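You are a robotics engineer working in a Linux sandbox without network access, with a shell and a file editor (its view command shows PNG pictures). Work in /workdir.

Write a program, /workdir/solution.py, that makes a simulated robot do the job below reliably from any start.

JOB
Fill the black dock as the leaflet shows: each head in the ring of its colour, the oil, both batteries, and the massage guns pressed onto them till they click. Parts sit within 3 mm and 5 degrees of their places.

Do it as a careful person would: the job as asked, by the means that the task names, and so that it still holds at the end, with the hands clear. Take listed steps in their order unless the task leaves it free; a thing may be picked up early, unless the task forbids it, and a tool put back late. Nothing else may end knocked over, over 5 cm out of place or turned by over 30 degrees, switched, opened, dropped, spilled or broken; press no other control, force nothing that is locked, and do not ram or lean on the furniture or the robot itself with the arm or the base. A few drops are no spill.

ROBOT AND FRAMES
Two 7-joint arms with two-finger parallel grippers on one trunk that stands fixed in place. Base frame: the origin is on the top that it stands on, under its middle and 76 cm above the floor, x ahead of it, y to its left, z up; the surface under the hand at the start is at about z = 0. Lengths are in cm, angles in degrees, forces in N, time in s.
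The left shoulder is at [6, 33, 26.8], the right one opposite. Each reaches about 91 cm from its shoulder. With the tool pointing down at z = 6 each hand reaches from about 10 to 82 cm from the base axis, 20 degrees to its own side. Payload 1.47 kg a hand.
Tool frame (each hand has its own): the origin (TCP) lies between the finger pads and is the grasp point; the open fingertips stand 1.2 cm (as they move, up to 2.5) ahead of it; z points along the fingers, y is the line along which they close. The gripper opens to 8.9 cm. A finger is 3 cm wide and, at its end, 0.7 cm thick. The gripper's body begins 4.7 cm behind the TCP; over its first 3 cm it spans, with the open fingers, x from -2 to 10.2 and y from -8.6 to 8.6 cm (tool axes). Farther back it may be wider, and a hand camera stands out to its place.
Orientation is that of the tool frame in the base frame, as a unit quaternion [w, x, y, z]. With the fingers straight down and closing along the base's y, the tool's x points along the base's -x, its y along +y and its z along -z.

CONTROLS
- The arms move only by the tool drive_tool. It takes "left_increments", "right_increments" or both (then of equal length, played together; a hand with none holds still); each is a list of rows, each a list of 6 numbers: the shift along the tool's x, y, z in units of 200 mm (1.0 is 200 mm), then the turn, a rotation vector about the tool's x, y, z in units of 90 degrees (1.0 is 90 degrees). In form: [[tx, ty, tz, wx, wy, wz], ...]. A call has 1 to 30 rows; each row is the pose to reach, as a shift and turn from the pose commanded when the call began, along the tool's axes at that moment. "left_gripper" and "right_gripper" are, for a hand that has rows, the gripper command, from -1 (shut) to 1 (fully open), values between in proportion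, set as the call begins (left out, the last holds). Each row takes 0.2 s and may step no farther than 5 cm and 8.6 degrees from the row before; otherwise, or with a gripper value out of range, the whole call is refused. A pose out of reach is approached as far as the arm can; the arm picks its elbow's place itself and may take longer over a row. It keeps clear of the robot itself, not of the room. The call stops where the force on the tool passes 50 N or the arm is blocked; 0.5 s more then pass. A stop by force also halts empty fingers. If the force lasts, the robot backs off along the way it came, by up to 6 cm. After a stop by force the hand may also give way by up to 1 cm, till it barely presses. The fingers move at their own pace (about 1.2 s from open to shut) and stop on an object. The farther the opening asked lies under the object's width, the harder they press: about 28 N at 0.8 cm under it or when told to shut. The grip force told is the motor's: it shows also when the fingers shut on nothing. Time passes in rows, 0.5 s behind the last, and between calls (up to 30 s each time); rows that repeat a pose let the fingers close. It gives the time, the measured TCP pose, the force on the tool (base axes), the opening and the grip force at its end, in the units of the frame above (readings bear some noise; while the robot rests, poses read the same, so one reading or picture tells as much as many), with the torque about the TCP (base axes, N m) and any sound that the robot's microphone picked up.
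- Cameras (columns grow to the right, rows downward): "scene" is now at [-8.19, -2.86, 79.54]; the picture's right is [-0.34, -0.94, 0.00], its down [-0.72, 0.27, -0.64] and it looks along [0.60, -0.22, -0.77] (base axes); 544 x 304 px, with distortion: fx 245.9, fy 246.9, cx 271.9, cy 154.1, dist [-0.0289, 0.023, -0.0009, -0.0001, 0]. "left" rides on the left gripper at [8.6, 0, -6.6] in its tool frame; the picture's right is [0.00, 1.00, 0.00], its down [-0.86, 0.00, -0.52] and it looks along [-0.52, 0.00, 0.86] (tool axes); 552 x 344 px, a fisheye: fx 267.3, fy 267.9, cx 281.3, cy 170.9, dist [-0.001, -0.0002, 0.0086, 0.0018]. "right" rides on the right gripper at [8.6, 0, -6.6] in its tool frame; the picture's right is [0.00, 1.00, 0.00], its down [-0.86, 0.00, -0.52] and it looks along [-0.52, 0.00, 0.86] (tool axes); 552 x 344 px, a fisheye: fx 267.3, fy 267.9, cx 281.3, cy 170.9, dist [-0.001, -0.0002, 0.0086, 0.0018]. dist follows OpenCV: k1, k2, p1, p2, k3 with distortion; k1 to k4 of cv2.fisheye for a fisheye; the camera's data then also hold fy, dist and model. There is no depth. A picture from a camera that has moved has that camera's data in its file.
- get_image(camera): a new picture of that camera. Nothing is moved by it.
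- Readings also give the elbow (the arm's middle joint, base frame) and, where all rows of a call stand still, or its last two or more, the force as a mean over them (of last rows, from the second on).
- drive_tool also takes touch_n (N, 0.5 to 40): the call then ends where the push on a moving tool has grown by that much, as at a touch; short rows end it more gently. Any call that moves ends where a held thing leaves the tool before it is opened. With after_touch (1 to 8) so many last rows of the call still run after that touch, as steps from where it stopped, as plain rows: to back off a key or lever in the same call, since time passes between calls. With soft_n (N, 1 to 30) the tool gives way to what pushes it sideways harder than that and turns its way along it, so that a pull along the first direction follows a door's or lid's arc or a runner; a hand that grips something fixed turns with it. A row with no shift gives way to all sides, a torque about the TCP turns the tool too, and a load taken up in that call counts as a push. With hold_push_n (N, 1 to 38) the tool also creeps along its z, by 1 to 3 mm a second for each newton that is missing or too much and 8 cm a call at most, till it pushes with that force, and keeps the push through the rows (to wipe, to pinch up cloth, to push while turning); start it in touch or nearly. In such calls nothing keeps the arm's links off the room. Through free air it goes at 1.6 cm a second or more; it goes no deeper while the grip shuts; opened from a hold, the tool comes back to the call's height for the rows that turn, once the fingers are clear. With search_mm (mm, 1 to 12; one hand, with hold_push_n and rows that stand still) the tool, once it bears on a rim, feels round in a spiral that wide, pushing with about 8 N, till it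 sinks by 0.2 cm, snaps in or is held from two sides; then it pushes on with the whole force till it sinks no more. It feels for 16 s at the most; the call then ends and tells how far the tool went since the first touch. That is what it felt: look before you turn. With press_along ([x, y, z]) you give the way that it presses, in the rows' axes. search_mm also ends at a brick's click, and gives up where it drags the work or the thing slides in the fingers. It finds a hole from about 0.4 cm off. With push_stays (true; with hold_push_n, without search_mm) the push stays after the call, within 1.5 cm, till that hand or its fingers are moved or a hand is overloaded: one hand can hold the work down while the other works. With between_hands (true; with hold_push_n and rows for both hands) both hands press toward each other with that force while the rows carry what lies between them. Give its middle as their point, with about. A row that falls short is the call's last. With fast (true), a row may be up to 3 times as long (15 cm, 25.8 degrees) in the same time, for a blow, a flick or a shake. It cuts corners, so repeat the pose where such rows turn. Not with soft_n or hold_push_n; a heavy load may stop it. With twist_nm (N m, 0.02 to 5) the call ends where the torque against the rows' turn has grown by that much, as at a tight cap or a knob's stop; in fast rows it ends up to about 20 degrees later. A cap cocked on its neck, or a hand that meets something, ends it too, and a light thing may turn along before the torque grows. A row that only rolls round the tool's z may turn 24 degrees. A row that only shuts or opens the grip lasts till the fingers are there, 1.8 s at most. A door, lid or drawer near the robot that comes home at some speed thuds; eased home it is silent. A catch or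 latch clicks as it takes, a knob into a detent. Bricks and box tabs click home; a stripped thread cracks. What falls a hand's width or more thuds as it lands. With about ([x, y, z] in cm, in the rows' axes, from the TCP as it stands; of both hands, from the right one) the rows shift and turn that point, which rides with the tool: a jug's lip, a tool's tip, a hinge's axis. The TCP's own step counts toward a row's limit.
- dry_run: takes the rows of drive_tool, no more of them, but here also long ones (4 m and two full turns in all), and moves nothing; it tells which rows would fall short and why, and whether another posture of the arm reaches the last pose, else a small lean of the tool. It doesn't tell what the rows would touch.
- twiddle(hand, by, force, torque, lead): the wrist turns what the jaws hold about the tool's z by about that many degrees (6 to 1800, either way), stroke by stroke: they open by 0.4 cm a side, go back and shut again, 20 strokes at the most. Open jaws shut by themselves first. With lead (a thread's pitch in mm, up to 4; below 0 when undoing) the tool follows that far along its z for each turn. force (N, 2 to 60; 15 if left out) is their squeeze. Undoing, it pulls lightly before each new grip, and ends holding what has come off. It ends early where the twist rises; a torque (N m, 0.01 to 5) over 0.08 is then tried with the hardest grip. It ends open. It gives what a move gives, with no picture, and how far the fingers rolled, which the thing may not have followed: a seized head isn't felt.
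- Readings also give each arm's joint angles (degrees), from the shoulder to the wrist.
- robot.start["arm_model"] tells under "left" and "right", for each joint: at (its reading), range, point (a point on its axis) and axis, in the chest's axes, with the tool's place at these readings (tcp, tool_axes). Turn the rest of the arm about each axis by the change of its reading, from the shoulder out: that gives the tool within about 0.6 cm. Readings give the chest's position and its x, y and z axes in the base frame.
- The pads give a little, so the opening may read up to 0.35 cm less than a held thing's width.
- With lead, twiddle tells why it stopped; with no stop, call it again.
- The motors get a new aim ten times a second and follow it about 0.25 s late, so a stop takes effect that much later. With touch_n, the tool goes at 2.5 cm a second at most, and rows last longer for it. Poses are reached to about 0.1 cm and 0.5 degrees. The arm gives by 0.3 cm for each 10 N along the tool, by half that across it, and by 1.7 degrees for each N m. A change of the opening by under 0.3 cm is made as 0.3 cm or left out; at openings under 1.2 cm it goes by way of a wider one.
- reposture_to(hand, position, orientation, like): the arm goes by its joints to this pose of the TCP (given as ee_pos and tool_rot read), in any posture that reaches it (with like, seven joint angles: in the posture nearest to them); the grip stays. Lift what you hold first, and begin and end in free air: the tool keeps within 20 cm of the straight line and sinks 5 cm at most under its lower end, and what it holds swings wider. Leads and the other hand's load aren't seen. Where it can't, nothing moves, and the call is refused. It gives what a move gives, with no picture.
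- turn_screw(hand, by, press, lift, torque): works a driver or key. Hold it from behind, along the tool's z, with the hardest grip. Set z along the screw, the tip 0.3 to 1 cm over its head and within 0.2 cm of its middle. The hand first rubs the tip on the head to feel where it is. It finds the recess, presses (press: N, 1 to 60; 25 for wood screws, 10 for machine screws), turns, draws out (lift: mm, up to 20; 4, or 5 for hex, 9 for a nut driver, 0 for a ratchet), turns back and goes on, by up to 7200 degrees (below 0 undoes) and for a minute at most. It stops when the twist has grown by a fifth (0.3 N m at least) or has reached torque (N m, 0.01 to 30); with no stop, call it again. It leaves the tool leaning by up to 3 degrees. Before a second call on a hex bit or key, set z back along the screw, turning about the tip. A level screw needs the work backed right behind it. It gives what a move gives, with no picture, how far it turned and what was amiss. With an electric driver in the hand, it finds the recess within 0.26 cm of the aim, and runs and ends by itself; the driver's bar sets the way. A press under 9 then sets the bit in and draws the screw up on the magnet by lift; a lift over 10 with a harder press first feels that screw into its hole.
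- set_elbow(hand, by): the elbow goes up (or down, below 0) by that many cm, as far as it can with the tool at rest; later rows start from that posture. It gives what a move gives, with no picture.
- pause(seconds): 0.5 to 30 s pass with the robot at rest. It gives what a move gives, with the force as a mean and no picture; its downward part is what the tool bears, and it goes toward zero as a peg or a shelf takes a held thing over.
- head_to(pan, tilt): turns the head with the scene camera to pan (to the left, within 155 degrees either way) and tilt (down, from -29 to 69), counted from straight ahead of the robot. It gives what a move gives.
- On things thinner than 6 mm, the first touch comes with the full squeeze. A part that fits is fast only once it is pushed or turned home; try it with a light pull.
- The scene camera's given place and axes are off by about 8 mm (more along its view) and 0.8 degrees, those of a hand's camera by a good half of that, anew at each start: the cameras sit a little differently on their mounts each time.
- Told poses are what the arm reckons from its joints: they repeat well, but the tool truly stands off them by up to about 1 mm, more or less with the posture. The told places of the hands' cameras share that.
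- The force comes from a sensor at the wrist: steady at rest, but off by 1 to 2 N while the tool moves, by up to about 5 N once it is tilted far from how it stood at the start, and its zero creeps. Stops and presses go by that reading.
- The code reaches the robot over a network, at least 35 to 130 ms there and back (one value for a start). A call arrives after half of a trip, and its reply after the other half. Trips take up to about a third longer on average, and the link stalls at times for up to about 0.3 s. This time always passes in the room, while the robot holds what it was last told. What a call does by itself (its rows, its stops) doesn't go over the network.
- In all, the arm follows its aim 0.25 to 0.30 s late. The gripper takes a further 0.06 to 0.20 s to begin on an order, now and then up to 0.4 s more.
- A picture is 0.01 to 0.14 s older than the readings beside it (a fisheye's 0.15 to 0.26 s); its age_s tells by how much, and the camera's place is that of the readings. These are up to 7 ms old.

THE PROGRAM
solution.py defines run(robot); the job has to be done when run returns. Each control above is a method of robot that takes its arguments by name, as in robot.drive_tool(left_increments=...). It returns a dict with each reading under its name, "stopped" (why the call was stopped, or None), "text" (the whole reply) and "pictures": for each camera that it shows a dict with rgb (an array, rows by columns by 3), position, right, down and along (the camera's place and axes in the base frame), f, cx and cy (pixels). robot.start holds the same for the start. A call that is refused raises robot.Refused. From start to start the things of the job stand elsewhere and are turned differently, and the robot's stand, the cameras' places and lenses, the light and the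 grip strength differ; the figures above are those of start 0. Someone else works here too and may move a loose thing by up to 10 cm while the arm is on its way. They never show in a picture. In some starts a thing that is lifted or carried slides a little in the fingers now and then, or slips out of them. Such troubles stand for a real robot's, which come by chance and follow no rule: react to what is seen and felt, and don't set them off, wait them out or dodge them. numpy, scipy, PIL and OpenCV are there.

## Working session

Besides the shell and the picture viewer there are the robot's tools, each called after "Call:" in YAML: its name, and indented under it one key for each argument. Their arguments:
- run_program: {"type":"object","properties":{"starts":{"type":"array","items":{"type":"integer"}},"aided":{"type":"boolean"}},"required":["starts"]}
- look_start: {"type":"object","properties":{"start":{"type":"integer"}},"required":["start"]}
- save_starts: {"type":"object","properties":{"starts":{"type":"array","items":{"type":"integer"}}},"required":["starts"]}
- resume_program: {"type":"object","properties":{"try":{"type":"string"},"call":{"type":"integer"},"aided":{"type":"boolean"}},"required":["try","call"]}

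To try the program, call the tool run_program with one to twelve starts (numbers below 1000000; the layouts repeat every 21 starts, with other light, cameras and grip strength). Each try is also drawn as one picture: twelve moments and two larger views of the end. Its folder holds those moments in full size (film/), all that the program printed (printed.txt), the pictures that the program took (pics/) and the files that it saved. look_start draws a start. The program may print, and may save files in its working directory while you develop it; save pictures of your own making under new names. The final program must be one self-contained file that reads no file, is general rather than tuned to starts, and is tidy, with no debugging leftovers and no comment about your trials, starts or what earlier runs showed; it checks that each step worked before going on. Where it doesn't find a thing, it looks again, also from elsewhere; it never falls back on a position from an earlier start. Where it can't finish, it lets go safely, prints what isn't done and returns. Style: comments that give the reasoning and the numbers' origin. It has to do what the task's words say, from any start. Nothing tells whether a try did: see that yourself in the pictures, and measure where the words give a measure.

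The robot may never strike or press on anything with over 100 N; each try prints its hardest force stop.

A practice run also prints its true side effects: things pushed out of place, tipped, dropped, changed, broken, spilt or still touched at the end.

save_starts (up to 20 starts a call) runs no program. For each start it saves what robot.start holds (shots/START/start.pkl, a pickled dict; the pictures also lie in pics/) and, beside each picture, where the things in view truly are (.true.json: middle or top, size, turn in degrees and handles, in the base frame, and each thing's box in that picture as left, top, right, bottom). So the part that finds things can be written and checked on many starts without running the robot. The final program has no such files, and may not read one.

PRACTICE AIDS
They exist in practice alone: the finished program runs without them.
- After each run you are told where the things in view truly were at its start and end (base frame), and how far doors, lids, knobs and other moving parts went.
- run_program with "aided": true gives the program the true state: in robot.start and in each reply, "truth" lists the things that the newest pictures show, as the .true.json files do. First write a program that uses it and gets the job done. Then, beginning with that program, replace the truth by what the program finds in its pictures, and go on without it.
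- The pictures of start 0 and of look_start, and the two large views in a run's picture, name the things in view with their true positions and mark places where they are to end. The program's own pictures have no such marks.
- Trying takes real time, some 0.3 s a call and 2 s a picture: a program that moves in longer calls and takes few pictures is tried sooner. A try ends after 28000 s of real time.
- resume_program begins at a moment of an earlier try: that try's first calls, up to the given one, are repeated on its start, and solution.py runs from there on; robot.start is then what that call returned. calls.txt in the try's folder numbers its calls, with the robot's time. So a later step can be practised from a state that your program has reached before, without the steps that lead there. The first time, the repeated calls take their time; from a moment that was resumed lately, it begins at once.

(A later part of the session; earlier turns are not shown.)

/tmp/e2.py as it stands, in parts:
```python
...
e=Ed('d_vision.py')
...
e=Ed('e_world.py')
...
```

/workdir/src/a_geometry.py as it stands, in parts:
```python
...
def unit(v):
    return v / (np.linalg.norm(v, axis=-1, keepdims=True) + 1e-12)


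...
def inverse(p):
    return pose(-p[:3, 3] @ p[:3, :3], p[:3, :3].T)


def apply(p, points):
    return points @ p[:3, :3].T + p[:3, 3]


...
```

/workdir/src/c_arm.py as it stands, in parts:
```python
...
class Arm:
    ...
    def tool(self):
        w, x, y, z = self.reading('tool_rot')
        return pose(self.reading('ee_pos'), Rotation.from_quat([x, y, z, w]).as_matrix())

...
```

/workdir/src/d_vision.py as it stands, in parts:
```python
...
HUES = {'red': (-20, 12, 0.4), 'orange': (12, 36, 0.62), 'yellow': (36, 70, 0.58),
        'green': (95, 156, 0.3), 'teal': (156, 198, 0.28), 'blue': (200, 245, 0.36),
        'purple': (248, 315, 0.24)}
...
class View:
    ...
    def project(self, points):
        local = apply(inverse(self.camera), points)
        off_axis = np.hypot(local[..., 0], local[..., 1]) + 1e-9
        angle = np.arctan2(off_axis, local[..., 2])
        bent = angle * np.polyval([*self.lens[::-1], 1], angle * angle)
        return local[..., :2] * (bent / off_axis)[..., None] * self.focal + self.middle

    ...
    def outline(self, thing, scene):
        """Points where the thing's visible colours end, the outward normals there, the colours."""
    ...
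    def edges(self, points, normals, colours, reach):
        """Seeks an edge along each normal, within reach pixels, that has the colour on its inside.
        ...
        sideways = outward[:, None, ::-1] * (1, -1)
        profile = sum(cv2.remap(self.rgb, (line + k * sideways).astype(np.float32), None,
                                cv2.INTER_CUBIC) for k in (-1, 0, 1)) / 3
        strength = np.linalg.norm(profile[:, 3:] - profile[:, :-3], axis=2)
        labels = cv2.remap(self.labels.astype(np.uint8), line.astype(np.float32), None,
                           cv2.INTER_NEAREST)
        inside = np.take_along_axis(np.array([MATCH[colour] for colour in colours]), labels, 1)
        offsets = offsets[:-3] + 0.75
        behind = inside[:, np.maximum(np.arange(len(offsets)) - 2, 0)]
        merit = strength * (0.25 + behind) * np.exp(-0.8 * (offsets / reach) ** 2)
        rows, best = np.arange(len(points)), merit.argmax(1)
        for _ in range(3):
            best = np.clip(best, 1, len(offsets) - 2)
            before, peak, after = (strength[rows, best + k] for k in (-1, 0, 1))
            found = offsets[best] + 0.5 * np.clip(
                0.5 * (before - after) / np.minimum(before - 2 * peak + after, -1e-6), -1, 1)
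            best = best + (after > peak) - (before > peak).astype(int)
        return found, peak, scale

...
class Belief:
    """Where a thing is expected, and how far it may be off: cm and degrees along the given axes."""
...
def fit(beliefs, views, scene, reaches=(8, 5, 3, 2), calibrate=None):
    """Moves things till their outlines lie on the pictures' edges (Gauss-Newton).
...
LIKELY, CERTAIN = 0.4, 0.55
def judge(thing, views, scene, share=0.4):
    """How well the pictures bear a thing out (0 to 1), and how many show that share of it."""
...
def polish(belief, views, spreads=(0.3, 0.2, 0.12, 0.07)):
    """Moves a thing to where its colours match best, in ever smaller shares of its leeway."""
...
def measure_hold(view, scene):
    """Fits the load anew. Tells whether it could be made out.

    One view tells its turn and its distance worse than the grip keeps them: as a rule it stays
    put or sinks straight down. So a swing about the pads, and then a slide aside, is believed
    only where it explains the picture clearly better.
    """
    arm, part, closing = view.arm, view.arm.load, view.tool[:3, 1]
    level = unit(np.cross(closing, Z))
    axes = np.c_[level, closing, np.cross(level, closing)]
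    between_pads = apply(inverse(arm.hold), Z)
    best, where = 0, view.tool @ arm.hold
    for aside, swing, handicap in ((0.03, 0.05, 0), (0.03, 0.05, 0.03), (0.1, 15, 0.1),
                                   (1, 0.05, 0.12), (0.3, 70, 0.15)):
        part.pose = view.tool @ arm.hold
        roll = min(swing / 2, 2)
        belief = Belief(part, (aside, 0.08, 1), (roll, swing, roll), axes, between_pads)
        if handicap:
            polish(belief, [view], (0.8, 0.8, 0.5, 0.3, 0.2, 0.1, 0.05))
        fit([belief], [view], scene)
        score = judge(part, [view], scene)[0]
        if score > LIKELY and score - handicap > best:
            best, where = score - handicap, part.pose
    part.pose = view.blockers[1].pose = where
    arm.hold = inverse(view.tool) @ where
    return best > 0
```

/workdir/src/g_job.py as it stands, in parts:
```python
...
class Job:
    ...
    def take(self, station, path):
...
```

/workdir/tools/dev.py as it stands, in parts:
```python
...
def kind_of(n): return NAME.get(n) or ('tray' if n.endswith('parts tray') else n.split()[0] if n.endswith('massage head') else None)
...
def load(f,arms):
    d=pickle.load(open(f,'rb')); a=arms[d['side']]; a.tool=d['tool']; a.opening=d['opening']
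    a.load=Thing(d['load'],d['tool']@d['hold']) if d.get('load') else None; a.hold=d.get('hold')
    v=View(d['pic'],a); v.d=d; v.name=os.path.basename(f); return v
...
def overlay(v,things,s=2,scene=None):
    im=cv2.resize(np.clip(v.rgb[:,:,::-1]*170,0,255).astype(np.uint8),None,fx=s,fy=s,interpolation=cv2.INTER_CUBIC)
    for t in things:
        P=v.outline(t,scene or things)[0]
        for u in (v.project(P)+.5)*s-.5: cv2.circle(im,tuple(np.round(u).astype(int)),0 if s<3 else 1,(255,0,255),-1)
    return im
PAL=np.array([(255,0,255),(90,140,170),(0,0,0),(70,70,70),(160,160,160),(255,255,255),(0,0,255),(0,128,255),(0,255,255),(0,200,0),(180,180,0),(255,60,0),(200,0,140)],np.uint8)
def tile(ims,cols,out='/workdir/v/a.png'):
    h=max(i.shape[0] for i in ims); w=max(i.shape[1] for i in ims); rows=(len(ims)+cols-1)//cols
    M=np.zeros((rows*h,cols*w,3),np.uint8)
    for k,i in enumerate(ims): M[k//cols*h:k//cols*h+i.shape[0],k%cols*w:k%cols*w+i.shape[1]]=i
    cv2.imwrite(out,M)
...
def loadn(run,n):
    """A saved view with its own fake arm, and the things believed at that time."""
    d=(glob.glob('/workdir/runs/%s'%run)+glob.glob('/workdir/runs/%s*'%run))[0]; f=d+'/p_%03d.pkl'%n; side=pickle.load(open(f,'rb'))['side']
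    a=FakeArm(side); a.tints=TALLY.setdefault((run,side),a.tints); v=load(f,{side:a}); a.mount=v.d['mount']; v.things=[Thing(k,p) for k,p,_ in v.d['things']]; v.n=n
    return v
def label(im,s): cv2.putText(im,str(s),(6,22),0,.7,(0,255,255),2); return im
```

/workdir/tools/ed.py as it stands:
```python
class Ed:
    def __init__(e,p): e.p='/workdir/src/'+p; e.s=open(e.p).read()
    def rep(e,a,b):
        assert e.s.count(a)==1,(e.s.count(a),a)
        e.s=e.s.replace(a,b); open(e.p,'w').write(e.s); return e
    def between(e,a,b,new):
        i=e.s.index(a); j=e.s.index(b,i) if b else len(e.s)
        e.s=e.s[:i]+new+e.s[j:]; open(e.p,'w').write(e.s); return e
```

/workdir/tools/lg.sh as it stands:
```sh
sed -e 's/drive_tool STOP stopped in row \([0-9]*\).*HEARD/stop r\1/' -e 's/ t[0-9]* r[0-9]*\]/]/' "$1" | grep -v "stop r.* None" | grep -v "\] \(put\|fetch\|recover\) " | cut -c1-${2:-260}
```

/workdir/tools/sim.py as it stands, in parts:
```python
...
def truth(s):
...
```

```bash
cd /workdir; sh tools/lg.sh runs/021_start60/log.txt 230 | sed -n 27,62p; (OMP_NUM_THREADS=1 python tools/sim.py 0 1 2 3 4 5 6 7 8 9 10 > /tmp/s1.txt 2>&1 &) ; OMP_NUM_THREADS=1 timeout 560 python tools/sim.py 11 12 13 14 15 16 17 18 19 20 > /tmp/s2.txt 2>&1; sleep 15; cat /tmp/s1.txt /tmp/s2.txt | cut -c1-150
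```

```text
      found ball 0.89 [66.02 -0.68  3.84] yaw -2 tilt 0 err[-0.08  0.02 -0.06] y-0 t0/0 
      found flat 0.84 [65.4  15.3   2.98] yaw -2 tilt 0 err[-0.1   0.   -0.02] y0 t0/0 
      found fork 0.86 [65.73  7.34  3.65] yaw 93 tilt 0 err[-0.07  0.04  0.05] y1 t0/0 
      found tray 0.84 [60.92  7.02  0.95] yaw 92 tilt 0 err[-0.18 -0.08 -0.05] y0 t0/0 
[c53]  check [12, 13, 14] battery 0.61/3 d0.00 a0.0 err[-0.02  0.11 -0.09] y0 t0/0 | gun 0.77/3 d0.00 a0.0 err[-0.07  0.04 -0.05] y-0 t0/0 | ball 0.98/3 d0.00 a0.7 err[-0.08  0.02 -0.06] y0 t0/0 | flat 0.92/3 d0.01 a0.6 err[-0.1  
[c53] take r cushion [ 64.1 -51.2   5.7] y126 l0 c1.41 q[ 23.  44.  24.  61. -13.  77. -70.]
[c57]  check [15] oil 0.77/1 d0.10 a1.3  | battery 0.71/1 d0.09 a0.2  | gun 0.85/1 d0.05 a0.3  | wedge 0.80/1 d0.10 a1.2  | cushion 0.78/1 d0.05 a0.3 err[-0.07  0.08 -0.05] y0 t0/0 | tray 0.73/1 d0.11 a0.3 
[c59]  feel left 0.02 F [ 0.1 -0.3  0.3] off [0.02 0.04 0.02]
[c63]  hold 16 cushion ['0.63', '0.63', '0.62', '0.24', '0.25'] d [-0.03  0.07  0.07] rot [ 0. -0.  0.] w3.48 err[-0.18  0.01 -0.05] y0 t0/0
[c66]  hold 17 cushion ['0.74', '0.74', '0.76', '0.74', '0.74'] d [-0.   -0.02 -0.  ] rot [ 0. -0.  0.] w3.48 err[-0.14 -0.04 -0.04] y0 t0/0
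[c66]  check [17] dock 0.84/1 d0.07 a0.1 err[-0.07 -0.01  0.02] y-0 t0/0 | oil 0.90/1 d0.24 a1.1 
[c66] lower r cushion [ 65.3 -22.6   6.2] y-170 l0 c0.87 q[ 7. 33.  3. 93. -3. 54.  2.]
[c68]  feel left 0.79 F [ 0.3 -0.6  1.2] off [0.01 0.02 0.79]
[c72]  check [18] dock 0.83/1 d0.03 a0.0 err[-0.07  0.02  0.02] y-0 t0/0 | oil 0.91/1 d0.06 a1.4  | cushion 0.91/1 d0.11 a0.1 err[-0.05  0.04 -0.02] y0 t0/0
[c72] take r wedge [ 64.2 -57.1   6. ] y172 l0 c1.60 q[ 7. 31.  4. 91. -2. 58.  1.]
[c75]  check [19] battery 0.78/1 d0.03 a0.6  | bullet 0.89/1 d0.00 a0.8  | wedge 0.83/1 d0.07 a0.2 err[-0.04 -0.   -0.01] y-1 t0/0 | tray 0.74/1 d0.17 a1.0 
[c77]  feel left 0.01 F [ 0.4 -0.3  0.5] off [-0.04 -0.07  0.01]
[c81]  hold 20 wedge ['0.78', '0.78', '0.41', '0.78', '0.39'] d [0.01 0.   0.04] rot [ 0.  0. -0.] w4.15 err[-0.05  0.05  0.02] y-1 t0/1
[c84]  hold 21 wedge ['0.36', '0.36', '0.53', '0.52', '0.53'] d [0.6  0.06 0.05] rot [ 1.1 54.3  3. ] w4.15 err[ 0.13  0.58 -0.06] y-3 t54/0
[c84]  check [21] dock 0.87/1 d0.07 a0.2 err[-0.02  0.07  0.02] y-0 t0/0 | oil 0.83/1 d0.09 a0.7  | cushion 0.91/1 d0.17 a0.3 
[c87]  hold 22 wedge ['0.05', '0.32', '0.13', '0.18', '0.18'] d [-0.  0.  0.] rot [0. 0. 0.] w4.15 err[ 0.05  0.61 -0.02] y-3 t54/1
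[c87]  check [22] 
[c87] lower r wedge [45.9 -4.6  4.8] y-90 l0 c1.60 SPOT q[ 12.  16.  24. 123.  -9.  43. -48.]
[c89]  feel left 1.65 F [ 0.2 -0.6  0.7] off [ 0.05 -0.01  1.65]
[c93]  check [23] gun 0.89/1 d0.13 a0.2  | LOST wedge 0.15/1 d0.41 a1.5 err[ 0.21  0.67 -1.24] y-2 t55/0
[c93] survey r 
[c103]  search [24, 25, 26] [46. -4.  3.] not:  hunches []
      found wedge 0.81 [45.88 -4.57  3.18] yaw 1 tilt 0 err[-0.12  0.03 -0.02] y0 t0/0 
[c103]  check [24, 25, 26] gun 0.76/3 d0.13 a0.1 err[-0.07  0.05 -0.05] y-0 t0/0 | wedge 0.82/3 d0.01 a0.0 err[-0.12  0.04 -0.02] y0 t0/0
[c103] take r wedge [45.9 -4.6  5.6] y-89 l0 c1.60 q[ 26.   6.  15. 109.   3.  63. -75.]
[c106]  check [27] gun 0.93/1 d0.13 a0.3  | wedge 0.78/1 d0.10 a0.4 err[-0.02  0.05 -0.02] y0 t0/0
[c108]  feel left -0.04 F [ 0.2 -0.6  0.4] off [-0.02 -0.02 -0.04]
[c112]  hold 28 wedge ['0.22', '0.22', '0.51', '0.60', '0.60'] d [-0.44  0.01  0.47] rot [ 0. -0. -0.] w4.15 err[-0.03 -0.35 -0.54] y-0 t0/0
[c115]  hold 29 wedge ['0.60', '0.60', '0.21', '0.41', '0.36'] d [-0.01  0.02  0.01] rot [ 0. -0. -0.] w4.15 err[-0.03 -0.3  -0.54] y-0 t0/1
[c115]  check [29] dock 0.85/1 d0.00 a0.0 err[-0.02  0.07  0.02] y-0 t0/0 | oil 0.82/1 d0.02 a0.2  | cushion 0.87/1 d0.08 a0.5 
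[c115] lower r wedge [ 57.9 -21.4   6.8] y-95 l0 c0.87 q[  9.  20.   4. 112.  -1.  48. -71.]
0 42s undone []
    cus1.9 wed2.6 gun1.9 for1.9 bul1.2 fla1.2 bal1.9 oil2.6 bat1.2 bat1.2 gun2.6 gun2.6
    gun d1.9 r (53,3) y-86 l0 c1.0 -> stand(42,-8) y-150 l0 c1.6 q[ 6. -0. 46.]
1 82s undone []
    gun2.6 cus1.9 wed2.6 for1.9 bul1.2 fla1.2 bal1.9 oil2.6 bat1.2 bat1.2 gun2.6 gun2.6
    gun d2.6 r (58,-52) y92 l15v c1.6 -> stand(46,-44) y150 l15v c1.6 q[ 1.  4. 63.]
    flat d1.2 r (63,18) y-145 l30^ c1.2 -> DOCK(60,-22) y156 l30^ c0.6 q[-15. -47.  19.]
2 35s undone []
    cus1.9 wed2.6 for1.9 bul1.2 fla1.2 bal1.9 oil2.6 bat1.2 bat1.2 gun1.2 gun0.8 gun2.6
    flat d1.2 r (64,16) y-148 l30^ c1.2 -> DOCK(66,-21) y161 l30^ c0.6 q[-16. -34.  17.]
    ball d1.9 r (65,0) y-178 l0 c0.5 -> DOCK(66,-28) y-169 l0 c0.9 q[ 1. -1. 54.]
    gun d1.2 r (54,2) y-176 l14^ c0.3 -> lay(45,-42) y-120 l15^ c0.9 q[-10.  27.  34.]
    gun d0.8 r (46,-42) y60 l45^ c1.4 -> DOCK(54,-11) y-94 l45v c0.6 q[ 44. -54. 108.]
3 41s undone []
    cus1.2 wed2.6 gun2.6 for2.6 for1.9 bul1.2 fla1.2 bal1.9 oil2.6 bat1.2 bat1.2 gun2.6 gun2.6
    gun d2.6 r (57,7) y92 l15v c1.4 -> stand(45,-28) y180 l15v c1.6 q[31. -2. 63.]
    fork d2.6 l (64,5) y118 l15^ c1.3 -> stand(46,-20) y120 l15^ c1.6 q[11. -8. 36.]
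    flat d1.2 r (65,14) y-148 l30^ c1.1 -> DOCK(69,-22) y166 l30^ c0.6 q[ -7. -35.  16.]
4 51s undone []
    cus0.8 wed2.6 gun2.6 for1.9 bul1.2 fla1.2 bal1.9 oil2.6 bat1.2 bat1.2 gun2.6 gun2.6
    gun d2.6 r (58,8) y90 l15v c1.2 -> stand(46,-0) y-150 l15v c1.6 q[ 44. -20.  74.]
    flat d1.2 r (66,15) y-150 l30^ c1.2 -> DOCK(55,-25) y119 l30^ c0.6 q[-21. -39.  42.]
    gun d2.6 r (45,-0) y-150 l30v c1.0 -> DOCK(63,-12) y89 l30v c1.4 q[-8. 39. 59.]
5 47s undone []
    cus1.2 wed2.6 gun2.6 for1.9 bul1.2 fla0.7 bal1.9 oil2.6 bat1.2 bat1.2 gun2.6 gun2.6
    gun d2.6 r (57,-1) y175 l0 c1.6 -> stand(38,12) y-90 l0 c1.3 q[ 45. -25.  55.]
    fork d1.9 r (66,2) y170 l15^ c0.2 -> DOCK(60,-34) y175 l15^ c0.9 q[-8.  2. 25.]
6 52s undone []
    cus1.2 wed2.6 for1.9 bul1.2 fla1.2 bal1.9 oil2.6 bat1.2 bat1.2 gun0.7 gun1.2 gun2.6
    flat d1.2 r (63,17) y-142 l30^ c1.2 -> DOCK(63,-20) y150 l30^ c0.6 q[-19. -38.  24.]
    gun d0.7 r (54,5) y150 l2 c0.4 -> lay(44,1) y150 l0 c1.6 q[11. -5. 43.]
    gun d1.2 r (44,0) y-30 l30^ c0.7 -> DOCK(50,-12) y-90 l60v c0.6 q[-10. -34.  99.]
7 67s undone []
    cus1.2 wed2.6 gun2.6 for0.8 bul1.2 fla1.2 bal1.9 oil2.6 bat1.2 bat1.2 gun2.6 gun2.6
    gun d2.6 r (58,8) y90 l15v c1.6 -> stand(50,4) y-150 l15v c1.6 q[ 41. -23.  81.]
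    fork d0.8 l (67,12) y-81 l45v c1.2 -> DOCK(56,-27) y-0 l45v c0.9 q[ -2. -51.  48.]
    flat d1.2 r (66,15) y-150 l30^ c1.2 -> DOCK(63,-19) y165 l30^ c0.6 q[-14. -41.  15.]
8 64s undone []
    cus1.2 wed2.6 for1.9 bul1.2 fla1.2 bal1.9 oil2.6 bat1.2 bat1.2 gun2.6 gun2.6
    flat d1.2 l (66,16) y94 l30^ c1.3 -> DOCK(56,-28) y132 l30^ c0.6 q[-10.  11.  29.]
    battery d1.2 r (57,16) y-86 l15^ c0.3 -> DOCK(46,-18) y-168 l15^ c0.9 q[-6. -8. 20.]
11 103s undone []
    cus1.2 wed2.6 for1.9 bul1.2 fla1.2 bal1.9 oil2.6 bat1.2 bat1.2 gun2.6 gun2.6
    cushion d1.2 r (66,-49) y-152 l15^ c0.5 -> DOCK(49,-18) y-167 l15^ c0.9 q[17. -5. 21.]
    flat d1.2 l (65,14) y-178 l15^ c1.4 -> DOCK(57,-13) y133 l15^ c0.9 q[ 27. -25.  41.]
    battery d1.2 r (57,16) y-88 l15^ c0.3 -> DOCK(49,-26) y178 l15^ c0.9 q[-11. -10.  20.]
12 38s undone []
    cus1.2 wed2.6 for1.9 bul1.2 fla1.2 bal1.9 oil2.6 bat1.2 bat1.2 gun2.6 gun2.6
    cushion d1.2 r (65,-52) y-163 l15^ c0.4 -> DOCK(63,-18) y-172 l15^ c0.9 q[ 2. -5. 29.]
    battery d1.2 r (57,14) y-92 l15^ c0.3 -> DOCK(54,-33) y-97 l15^ c0.9 q[ 4. 21. 44.]
13 33s undone []
    cus1.9 wed2.6 for1.9 bul1.2 fla1.2 bal1.9 oil2.6 bat1.2 bat1.2 gun0.7 gun2.6
    gun d0.7 r (51,-1) y154 l17v c0.2 -> DOCK(51,-16) y86 l75^ c0.6 q[ -6. -43. 111.]
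14 32s undone []
    cus1.9 wed2.6 for1.9 bul1.2 fla1.2 bal1.9 oil2.6 bat1.2 bat1.2 gun0.5 gun1.2 gun2.6
    gun d0.5 r (59,4) y-119 l12^ c0.1 -> lay(40,14) y-60 l15^ c1.6 q[ 45. -16.  42.]
    gun d1.2 r (41,13) y-60 l30^ c0.7 -> DOCK(52,-12) y-94 l60v c0.6 q[-13. -31. 102.]
15 42s undone []
    cus1.9 wed2.6 gun1.9 for1.9 bul1.2 fla1.2 bal1.9 oil2.6 bat1.2 bat2.6 bat1.2 gun2.6 gun2.6
    gun d1.9 r (57,10) y86 l15v c1.4 -> stand(46,-44) y180 l15v c1.6 q[19. -6. 64.]
    flat d1.2 r (66,16) y-154 l30^ c1.2 -> DOCK(61,-20) y153 l30^ c0.6 q[-36. -27.  18.]
    battery d2.6 r (58,20) y-94 l30^ c1.2 -> stand(46,8) y-90 l30^ c1.4 q[40. 19. 18.]
16 40s undone []
    cus1.9 wed2.6 for1.9 bul1.2 fla1.2 bal1.9 oil2.6 bat1.2 bat2.6 bat1.2 gun0.7 gun1.2 gun2.6
    flat d1.2 r (66,17) y-149 l30^ c1.2 -> DOCK(69,-19) y155 l30^ c0.6 q[-21. -25.  23.]
    battery d2.6 l (57,21) y177 l0 c0.9 -> stand(46,4) y150 l0 c1.6 q[ 23. -10.  42.]
    gun d0.7 r (54,7) y160 l13^ c0.4 -> lay(44,-3) y150 l15^ c1.4 q[  7. -27.  37.]
    gun d1.2 r (44,-4) y-30 l30^ c0.7 -> DOCK(55,-12) y-85 l60v c0.6 q[ -2. -43. 100.]
17 37s undone []
    cus1.2 wed2.6 for1.9 bul1.2 fla1.2 bal1.9 oil2.6 bat1.2 bat1.2 gun2.6 gun2.6
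    battery d1.2 r (58,14) y-89 l15^ c0.3 -> DOCK(54,-34) y95 l15^ c0.9 q[-11. -18.  44.]
18 59s undone []
    cus1.9 wed2.6 for1.9 bul1.2 fla1.2 bal1.9 oil2.6 bat1.2 bat1.2 gun2.6 gun2.6
    flat d1.2 l (65,16) y92 l30^ c1.3 -> DOCK(57,-27) y115 l30^ c0.6 q[-1. 17. 31.]
    battery d1.2 r (57,17) y-88 l15^ c0.3 -> DOCK(51,-14) y175 l15^ c0.9 q[-11. -14.  25.]
19 47s undone []
    cus1.2 wed2.6 gun2.6 for1.9 bul1.2 fla1.2 bal1.9 oil2.6 bat1.2 bat1.2 gun2.6 gun2.6
    gun d2.6 r (57,3) y88 l15v c1.3 -> stand(42,12) y-120 l15v c1.6 q[ 45. -30.  84.]
20 53s undone []
    cus1.2 wed2.6 for1.2 bul1.2 fla1.2 bal1.9 oil2.6 bat1.2 bat2.6 bat1.2 gun2.6 gun2.6
    flat d1.2 l (66,17) y180 l15^ c1.4 -> DOCK(53,-22) y144 l15^ c0.9 q[ 22. -27.  48.]
    battery d2.6 l (58,19) y-90 l0 c1.2 -> stand(46,4) y150 l0 c1.6 q[ 33. -16.  43.]
```

```bash
cd /workdir; cat > /tmp/t4.py <<'EOF'
exec(open('/workdir/tools/dev.py').read())
ims=[]
for n in range(1,20): loadn('021_start60',n)
for n in (20,21,28):
    v=loadn('021_start60',n); t=v.arm.load
    print(n,judge(t,[v],v.things))
    im=overlay(v,[t],2,v.things)[150:650,300:800]
    lab=cv2.resize(PAL[v.labels],None,fx=2,fy=2,interpolation=cv2.INTER_NEAREST)[150:650,300:800]
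    raw=cv2.resize(v.d['pic']['rgb'][:,:,::-1],None,fx=2,fy=2,interpolation=cv2.INTER_CUBIC)[150:650,300:800]
    ims+= [label(raw.copy(),n),im,lab]
    c=v.project(apply(t.pose,np.array([[0,0,5.]])))[0].astype(int); print(v.d['pic']['rgb'][c[1],c[0]],v.rgb[c[1],c[0]],cv2.cvtColor(v.rgb,cv2.COLOR_RGB2HSV)[c[1],c[0]])
tile(ims,3)
EOF
OMP_NUM_THREADS=1 python /tmp/t4.py
```

```text
20 (np.float64(0.7810779816513762), np.int64(1))
[101  85  14] [0.93 0.75 0.12] [46.89  0.87  0.93]
21 (np.float64(0.6572871572871573), np.int64(1))
[149 133  43] [1.57 1.35 0.43] [48.4   0.73  1.57]
28 (np.float64(0.33168316831683164), np.int64(1))
[129 113  30] [1.22 1.04 0.27] [48.09  0.78  1.22]
```

View /workdir/v/a.png

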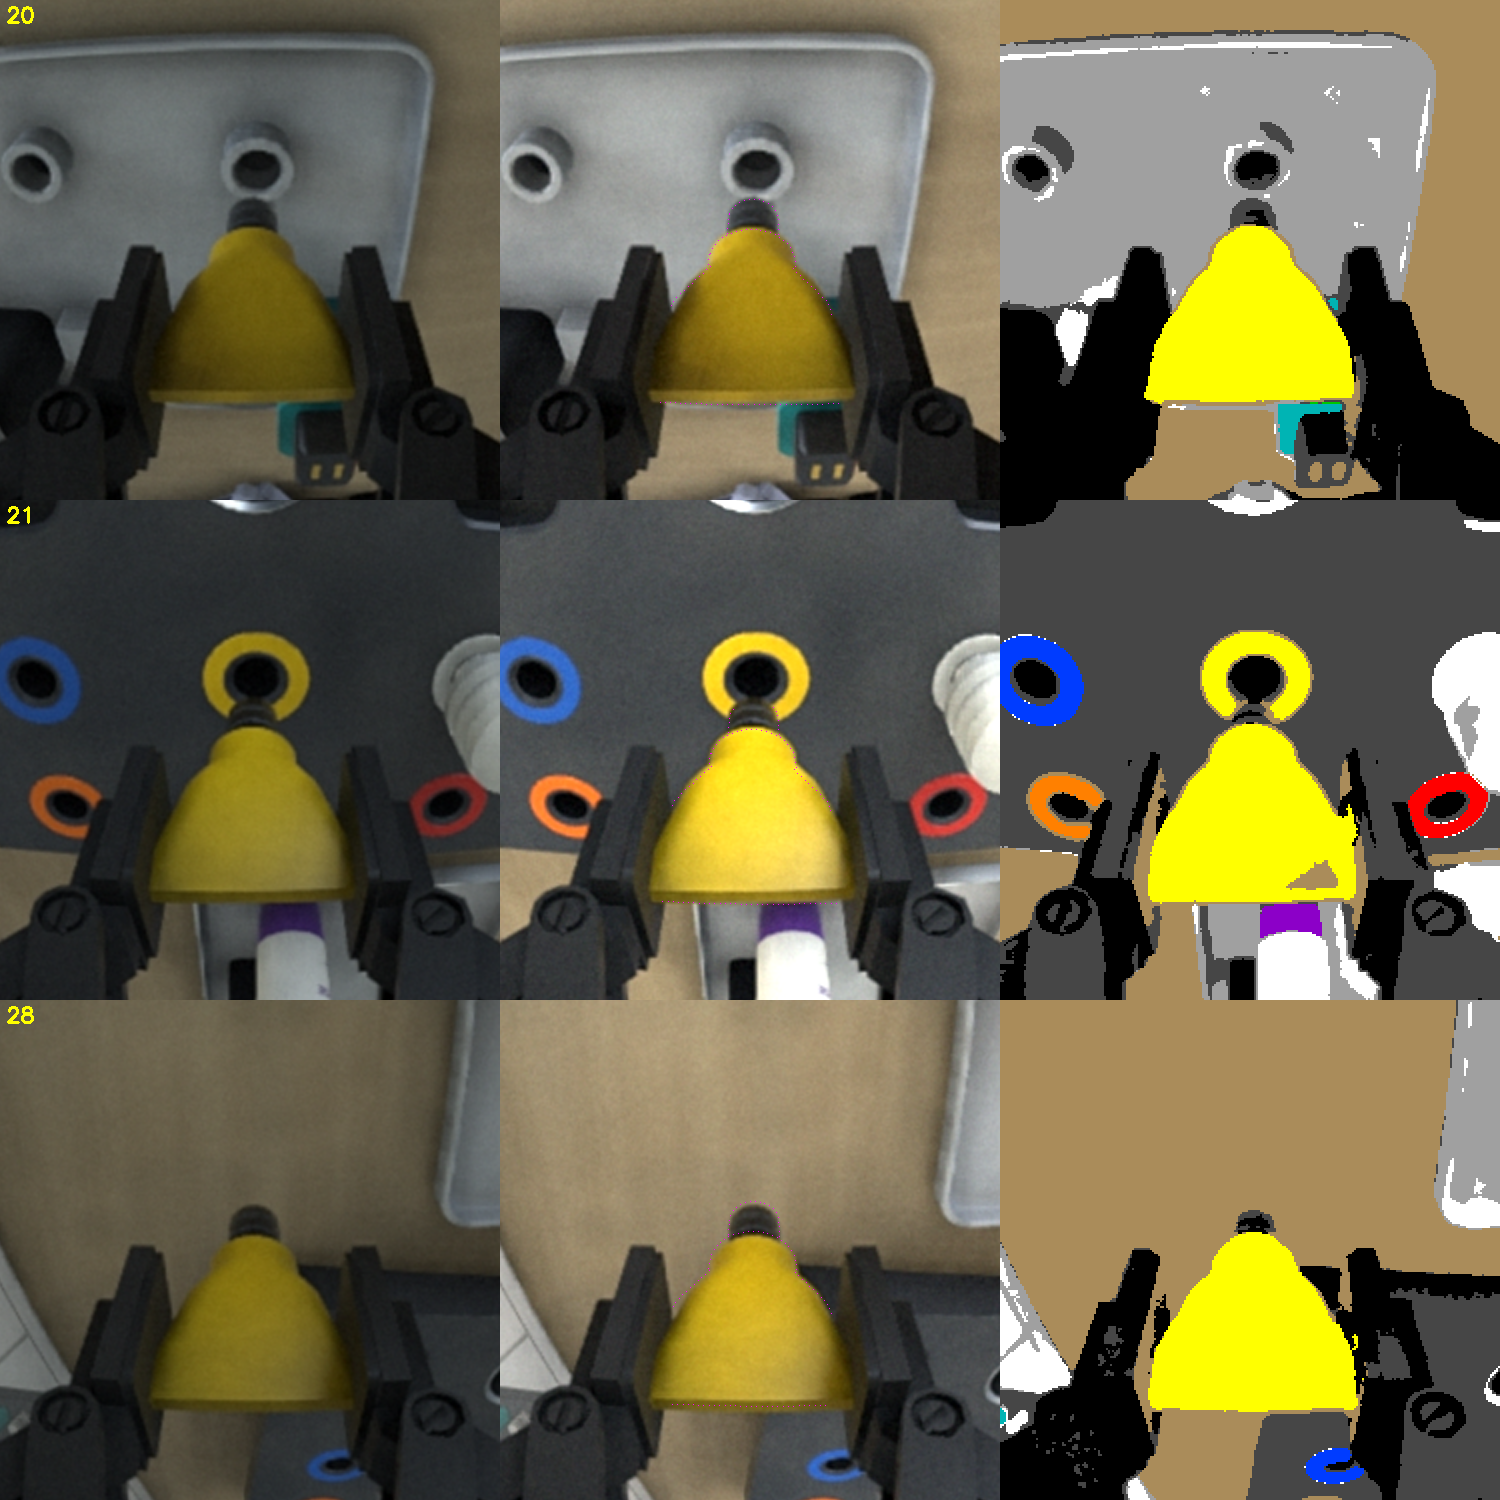

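```bash
cd /workdir; ls tools; cat > tools/t_holds.py <<'EOF'
"""measure_hold over all saved in-hand views: errors against the truth."""
exec(open('/workdir/tools/dev.py').read())
import collections
def views(pats,kinds=None):
    for d in sorted(x for p in pats for x in glob.glob('/workdir/runs/%s*'%p)):
        run=os.path.basename(d)
        for f in sorted(glob.glob(d+'/p_*.pkl')):
            n=int(f[-7:-4]); D=pickle.load(open(f,'rb'))
            if n<6 or (D['load'] and (not kinds or D['load'] in kinds)):
                v=loadn(run,n)
                if v.arm.load: v.run=run; yield v
def err(v):
    t=v.arm.load; c=[u for u in v.d['truth'] if kind_of(u['name'])==t.kind]
    if not c: return None
    u=min(c,key=lambda u:np.linalg.norm(np.array(u['centre'])-t.centre))
    return np.linalg.norm(t.centre-u['centre']),abs(t.tilt-u.get('tilt',0))
if __name__=='__main__':
    R=collections.defaultdict(list)
    for v in views(sys.argv[1].split(','),sys.argv[2:]):
        e0=err(v); s0=judge(v.arm.load,[v],v.things)[0]
        ok=measure_hold(v,v.things); e=err(v); s=judge(v.arm.load,[v],v.things)[0]
        if e is None: continue
        R[v.arm.load.kind].append((*e,s))
        if e[0]>.4 or e[1]>5 or not ok: print(v.run,v.n,v.arm.load.kind,'before %.2f %.0f s%.2f'%(*e0,s0),'after %.2f %.0f s%.2f'%(*e,s),ok,flush=True)
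    for k,r in R.items():
        r=np.array(r); print(k,len(r),'pos',np.percentile(r[:,0],[50,90,100]),'tilt',np.percentile(r[:,1],[50,90,100]),'score',np.percentile(r[:,2],[0,10,50]))
EOF
(OMP_NUM_THREADS=1 python tools/t_holds.py 019,020 > /tmp/h1.txt 2>&1 &); OMP_NUM_THREADS=1 timeout 570 python tools/t_holds.py 021,022 > /tmp/h2.txt 2>&1; cat /tmp/h1.txt /tmp/h2.txt
```

```text
base.py
build.sh
collect.py
dev.py
e1.py
e2.py
e3.py
ed.py
lay.py
lg.sh
meas.py
mont.py
moves.py
pk.py
rect.py
shapefit.py
shapefit2.py
shapes0.py
sim.py
slides.py
t1.py
t_fix.py
t_hold.py
t_hold2.py
t_lab.py
t_leaf.py
t_plan.py
t_put.py
t_put2.py
t_put3.py
t_search.py
topview.py
vis0.py
wrap.py
wrong.py
019_start28 61 gun before 15.38 0 s0.10 after 15.38 0 s0.10 False
021_start34 48 battery before 0.06 0 s0.49 after 0.17 6 s0.68 True
021_start60 21 wedge before 0.02 0 s0.66 after 0.59 54 s0.53 True
021_start60 22 wedge before 0.61 53 s0.30 after 0.61 53 s0.30 False
021_start60 28 wedge before 0.13 0 s0.33 after 0.64 0 s0.60 True
021_start60 29 wedge before 0.61 1 s0.53 after 0.62 1 s0.60 True
021_start62 24 cushion before 0.15 0 s0.39 after 0.17 8 s0.40 True
021_start62 25 cushion before 0.18 8 s0.35 after 0.14 8 s0.53 True
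022_start67 17 battery before 0.11 0 s0.58 after 0.19 5 s0.85 True
022_start68 111 gun before 0.27 1 s0.40 after 0.50 1 s0.53 True
022_start70 74 gun before 0.40 2 s0.23 after 0.40 2 s0.23 False
cushion 45 pos [0.17 0.23 0.27] tilt [0.46 1.3  7.85] score [0.4 0.5 0.6]
wedge 32 pos [0.09 0.56 0.64] tilt [ 0.33  0.83 54.37] score [0.3  0.62 0.81]
gun 77 pos [0.13 0.26 0.5 ] tilt [0.27 0.8  2.34] score [0.23 0.7  0.89]
fork 30 pos [0.13 0.2  0.25] tilt [0.55 0.84 0.9 ] score [0.73 0.8  0.86]
bullet 32 pos [0.08 0.15 0.17] tilt [0.26 0.76 1.  ] score [0.63 0.74 0.83]
flat 28 pos [0.14 0.19 0.24] tilt [0.38 1.85 2.9 ] score [0.8  0.85 0.94]
ball 31 pos [0.09 0.16 0.19] tilt [0.38 0.79 0.99] score [0.88 0.9  0.94]
oil 27 pos [0.08 0.14 0.18] tilt [0.25 0.61 0.72] score [0.54 0.58 0.71]
battery 83 pos [0.11 0.18 0.3 ] tilt [0.52 1.64 6.23] score [0.56 0.75 0.84]
```

```bash
cd /workdir; cat > /tmp/t5.py <<'EOF'
exec(open('/workdir/tools/dev.py').read())
ims=[]
def big(v,t,s=4):
    im=cv2.resize(np.clip(v.rgb[:,:,::-1]*170,0,255).astype(np.uint8),None,fx=s,fy=s,interpolation=cv2.INTER_CUBIC)
    P,N,C=v.outline(t,v.things); off,st,sc=v.edges(P,N,C,3); px=v.project(P); o=(v.project(P+.01*N)-px); o=unit(o)
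    for u,w,k,g in zip(px,px+o*off[:,None],abs(off)<0.7+0.04*sc,st):
        cv2.circle(im,tuple(np.round((u+.5)*s-.5).astype(int)),1,(255,0,255) if k and g>.07 else (0,0,255),-1)
    c=((v.project(t.centre)+.5)*s).astype(int); n=270; im=cv2.copyMakeBorder(im,n,n,n,n,0); c[1]+=60
    return im[c[1]:c[1]+2*n,c[0]:c[0]+2*n].copy()
for run,n in (('021_start60',21),('021_start60',28),('021_start62',24)):
    for k in range(1,6): loadn(run,k)
    v=loadn(run,n); t=v.arm.load; arm=v.arm; closing=v.tool[:3,1]; level=unit(np.cross(closing,Z)); axes=np.c_[level,closing,np.cross(level,closing)]
    ims.append(label(big(v,t),'%d prior %.2f'%(n,judge(t,[v],v.things)[0]))); p0=t.pose
    for reach in ((8,5,3,2),(3,2)):
        t.pose=p0; fit([Belief(t,(.03,.08,1),(.025,.05,.025),axes,apply(inverse(arm.hold),Z))],[v],v.things,reach)
        ims.append(label(big(v,t),'%.2f %s'%(judge(t,[v],v.things)[0],(t.pose-p0)[:3,3].round(2))))
tile(ims,3)
EOF
OMP_NUM_THREADS=1 python /tmp/t5.py
```

```text
(no output)
```

View /workdir/v/a.png

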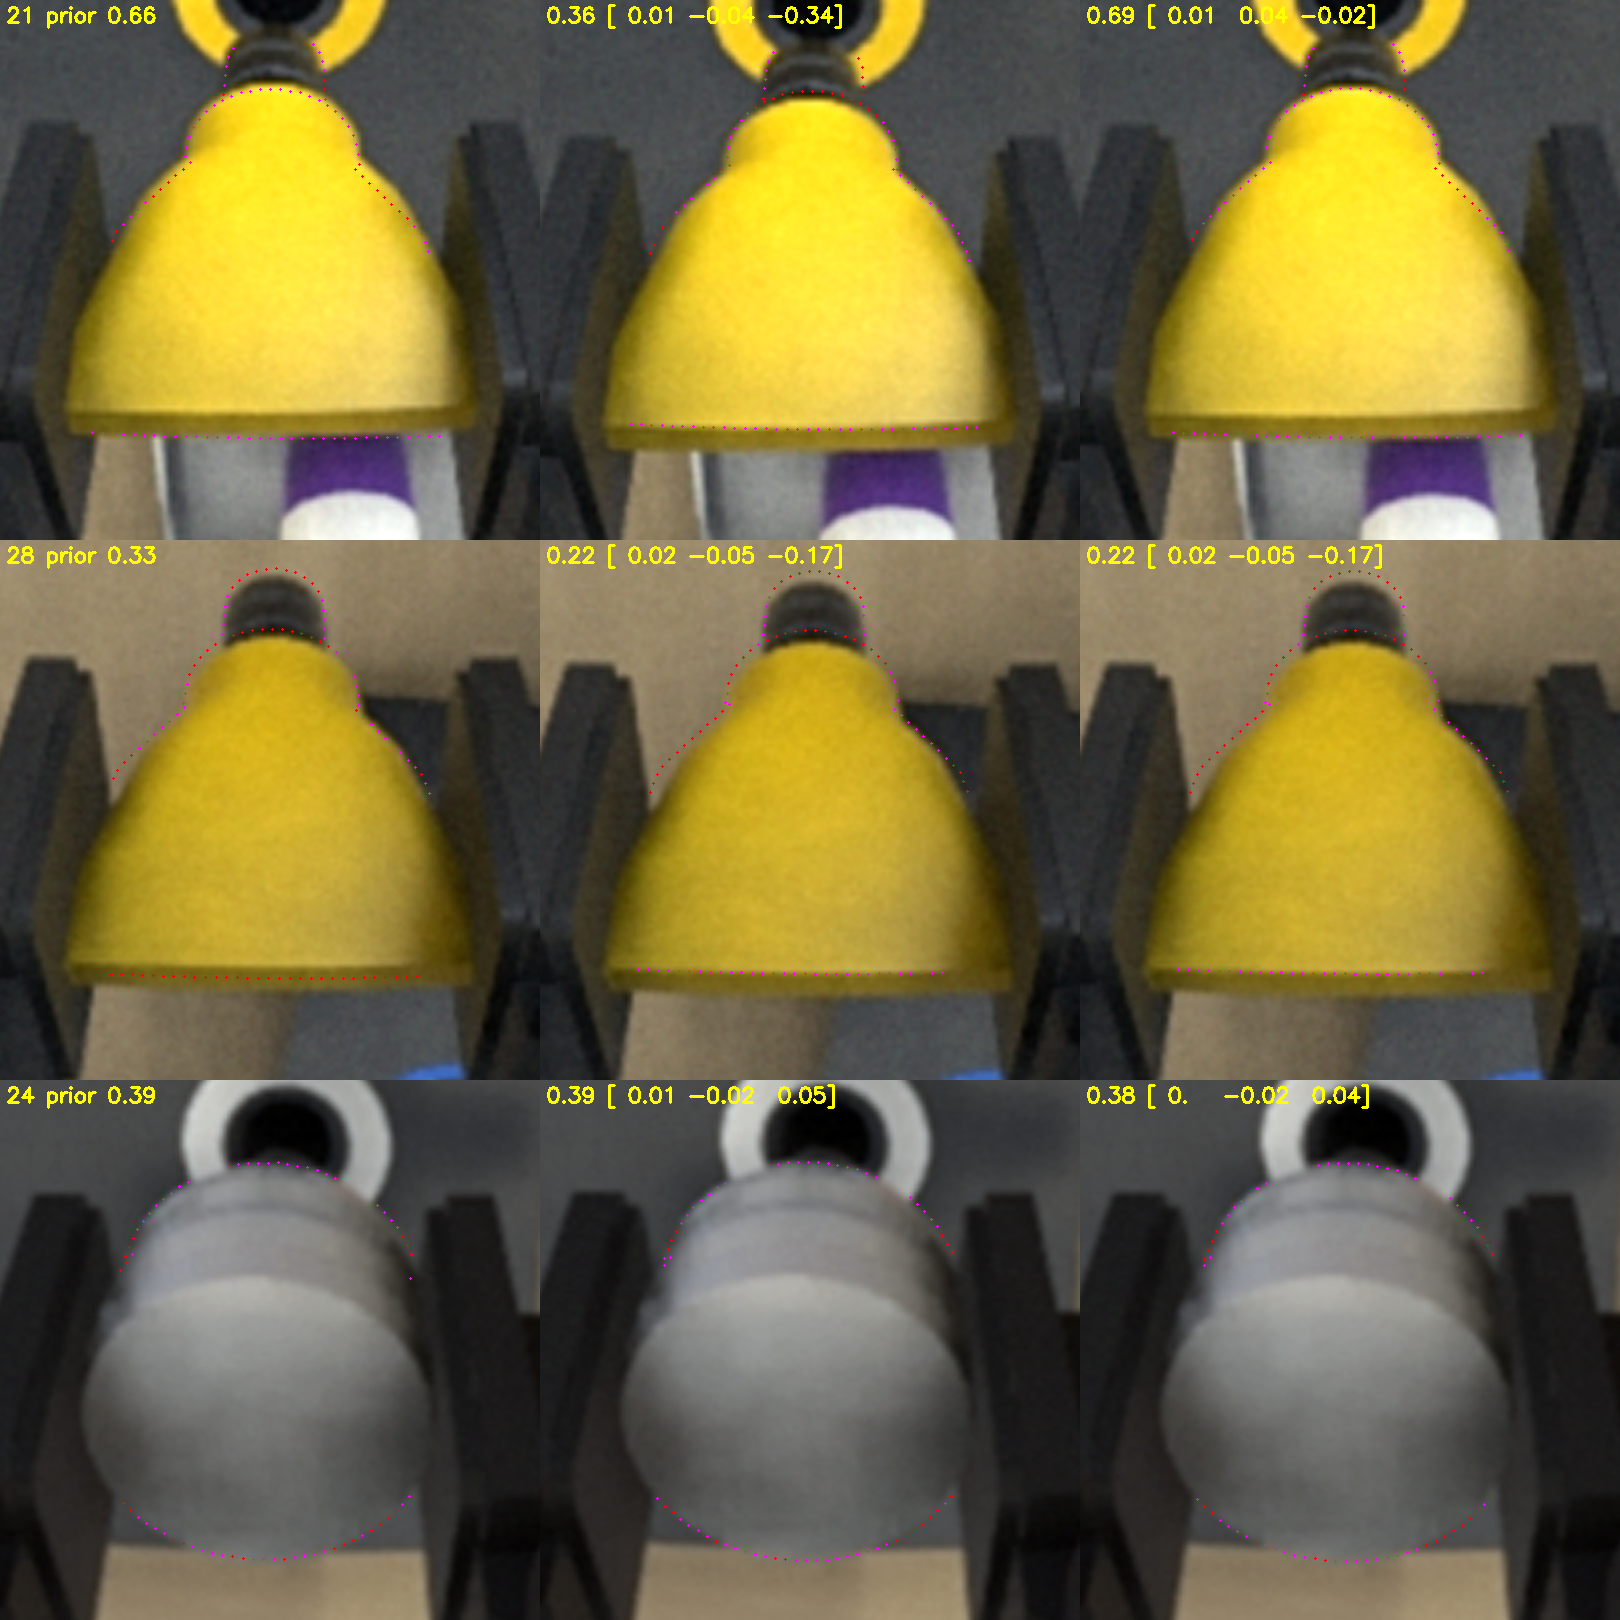

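```bash
cd /workdir; cat > /tmp/e3.py <<'EOF'
exec(open('/workdir/tools/ed.py').read())
e=Ed('d_vision.py')
e.rep("""        behind = inside[:, np.maximum(np.arange(len(offsets)) - 2, 0)]
        merit = strength * (0.25 + behind) * np.exp(-0.8 * (offsets / reach) ** 2)
""","""        behind, beyond = (inside.take(np.arange(len(offsets)) + k, 1, mode='clip') for k in (-2, 7))
        # Where a hue goes on beyond an edge, that is only a face in shade.
        beyond = beyond * np.isin(colours, list(HUES))[:, None]
        merit = strength * (0.25 + behind) * (1 - 0.8 * beyond)
        merit *= np.exp(-0.8 * (offsets / reach) ** 2)
""")
e.between("    best, where = 0, view.tool @ arm.hold\n",None,"""    unsure = LIKELY - 0.1       # the hand shades its load, which costs a white one this much
    best, where = unsure, view.tool @ arm.hold
    for aside, swing, handicap in ((0.03, 0.05, 0), (0.03, 0.05, 0.03), (0.1, 15, 0.1),
                                   (1, 0.05, 0.12), (0.3, 70, 0.15)):
        part.pose = view.tool @ arm.hold
        roll = min(swing / 2, 2)
        belief = Belief(part, (aside, 0.08, 1), (roll, swing, roll), axes, between_pads)
        if handicap:
            polish(belief, [view], (0.8, 0.8, 0.5, 0.3, 0.2, 0.1, 0.05))
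        fit([belief], [view], scene)
        score = judge(part, [view], scene)[0] - handicap
        if score > best:
            best, where = score, part.pose
    part.pose = view.blockers[1].pose = where
    arm.hold = inverse(view.tool) @ where
    return best > unsure
""")
EOF
python /tmp/e3.py; (OMP_NUM_THREADS=1 python tools/t_holds.py 019,020 > /tmp/h1.txt 2>&1 &); OMP_NUM_THREADS=1 timeout 570 python tools/t_holds.py 021,022 > /tmp/h2.txt 2>&1; cat /tmp/h1.txt /tmp/h2.txt
```

```text
019_start28 61 gun before 15.38 0 s0.10 after 16.75 0 s0.35 True
021_start34 48 battery before 0.06 0 s0.49 after 0.17 6 s0.68 True
021_start60 22 wedge before 0.61 53 s0.30 after 0.60 53 s0.32 True
021_start62 25 cushion before 0.18 8 s0.35 after 0.14 8 s0.53 True
022_start67 17 battery before 0.11 0 s0.58 after 0.19 5 s0.85 True
022_start68 111 gun before 0.27 1 s0.40 after 0.50 1 s0.53 True
cushion 45 pos [0.17 0.23 0.27] tilt [0.44 0.95 7.85] score [0.39 0.5  0.6 ]
wedge 32 pos [0.09 0.17 0.6 ] tilt [ 0.32  0.77 53.43] score [0.32 0.72 0.81]
gun 77 pos [0.13 0.25 0.5 ] tilt [0.27 0.8  2.34] score [0.32 0.7  0.89]
fork 30 pos [0.13 0.2  0.25] tilt [0.55 0.84 0.9 ] score [0.73 0.79 0.86]
bullet 32 pos [0.08 0.15 0.17] tilt [0.26 0.76 1.  ] score [0.63 0.73 0.85]
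flat 28 pos [0.13 0.2  0.24] tilt [0.38 1.85 2.9 ] score [0.8  0.84 0.94]
ball 31 pos [0.09 0.16 0.19] tilt [0.38 0.79 0.99] score [0.88 0.9  0.94]
oil 27 pos [0.08 0.14 0.18] tilt [0.25 0.61 0.72] score [0.54 0.58 0.71]
battery 83 pos [0.11 0.18 0.3 ] tilt [0.52 1.64 6.23] score [0.56 0.74 0.84]
```

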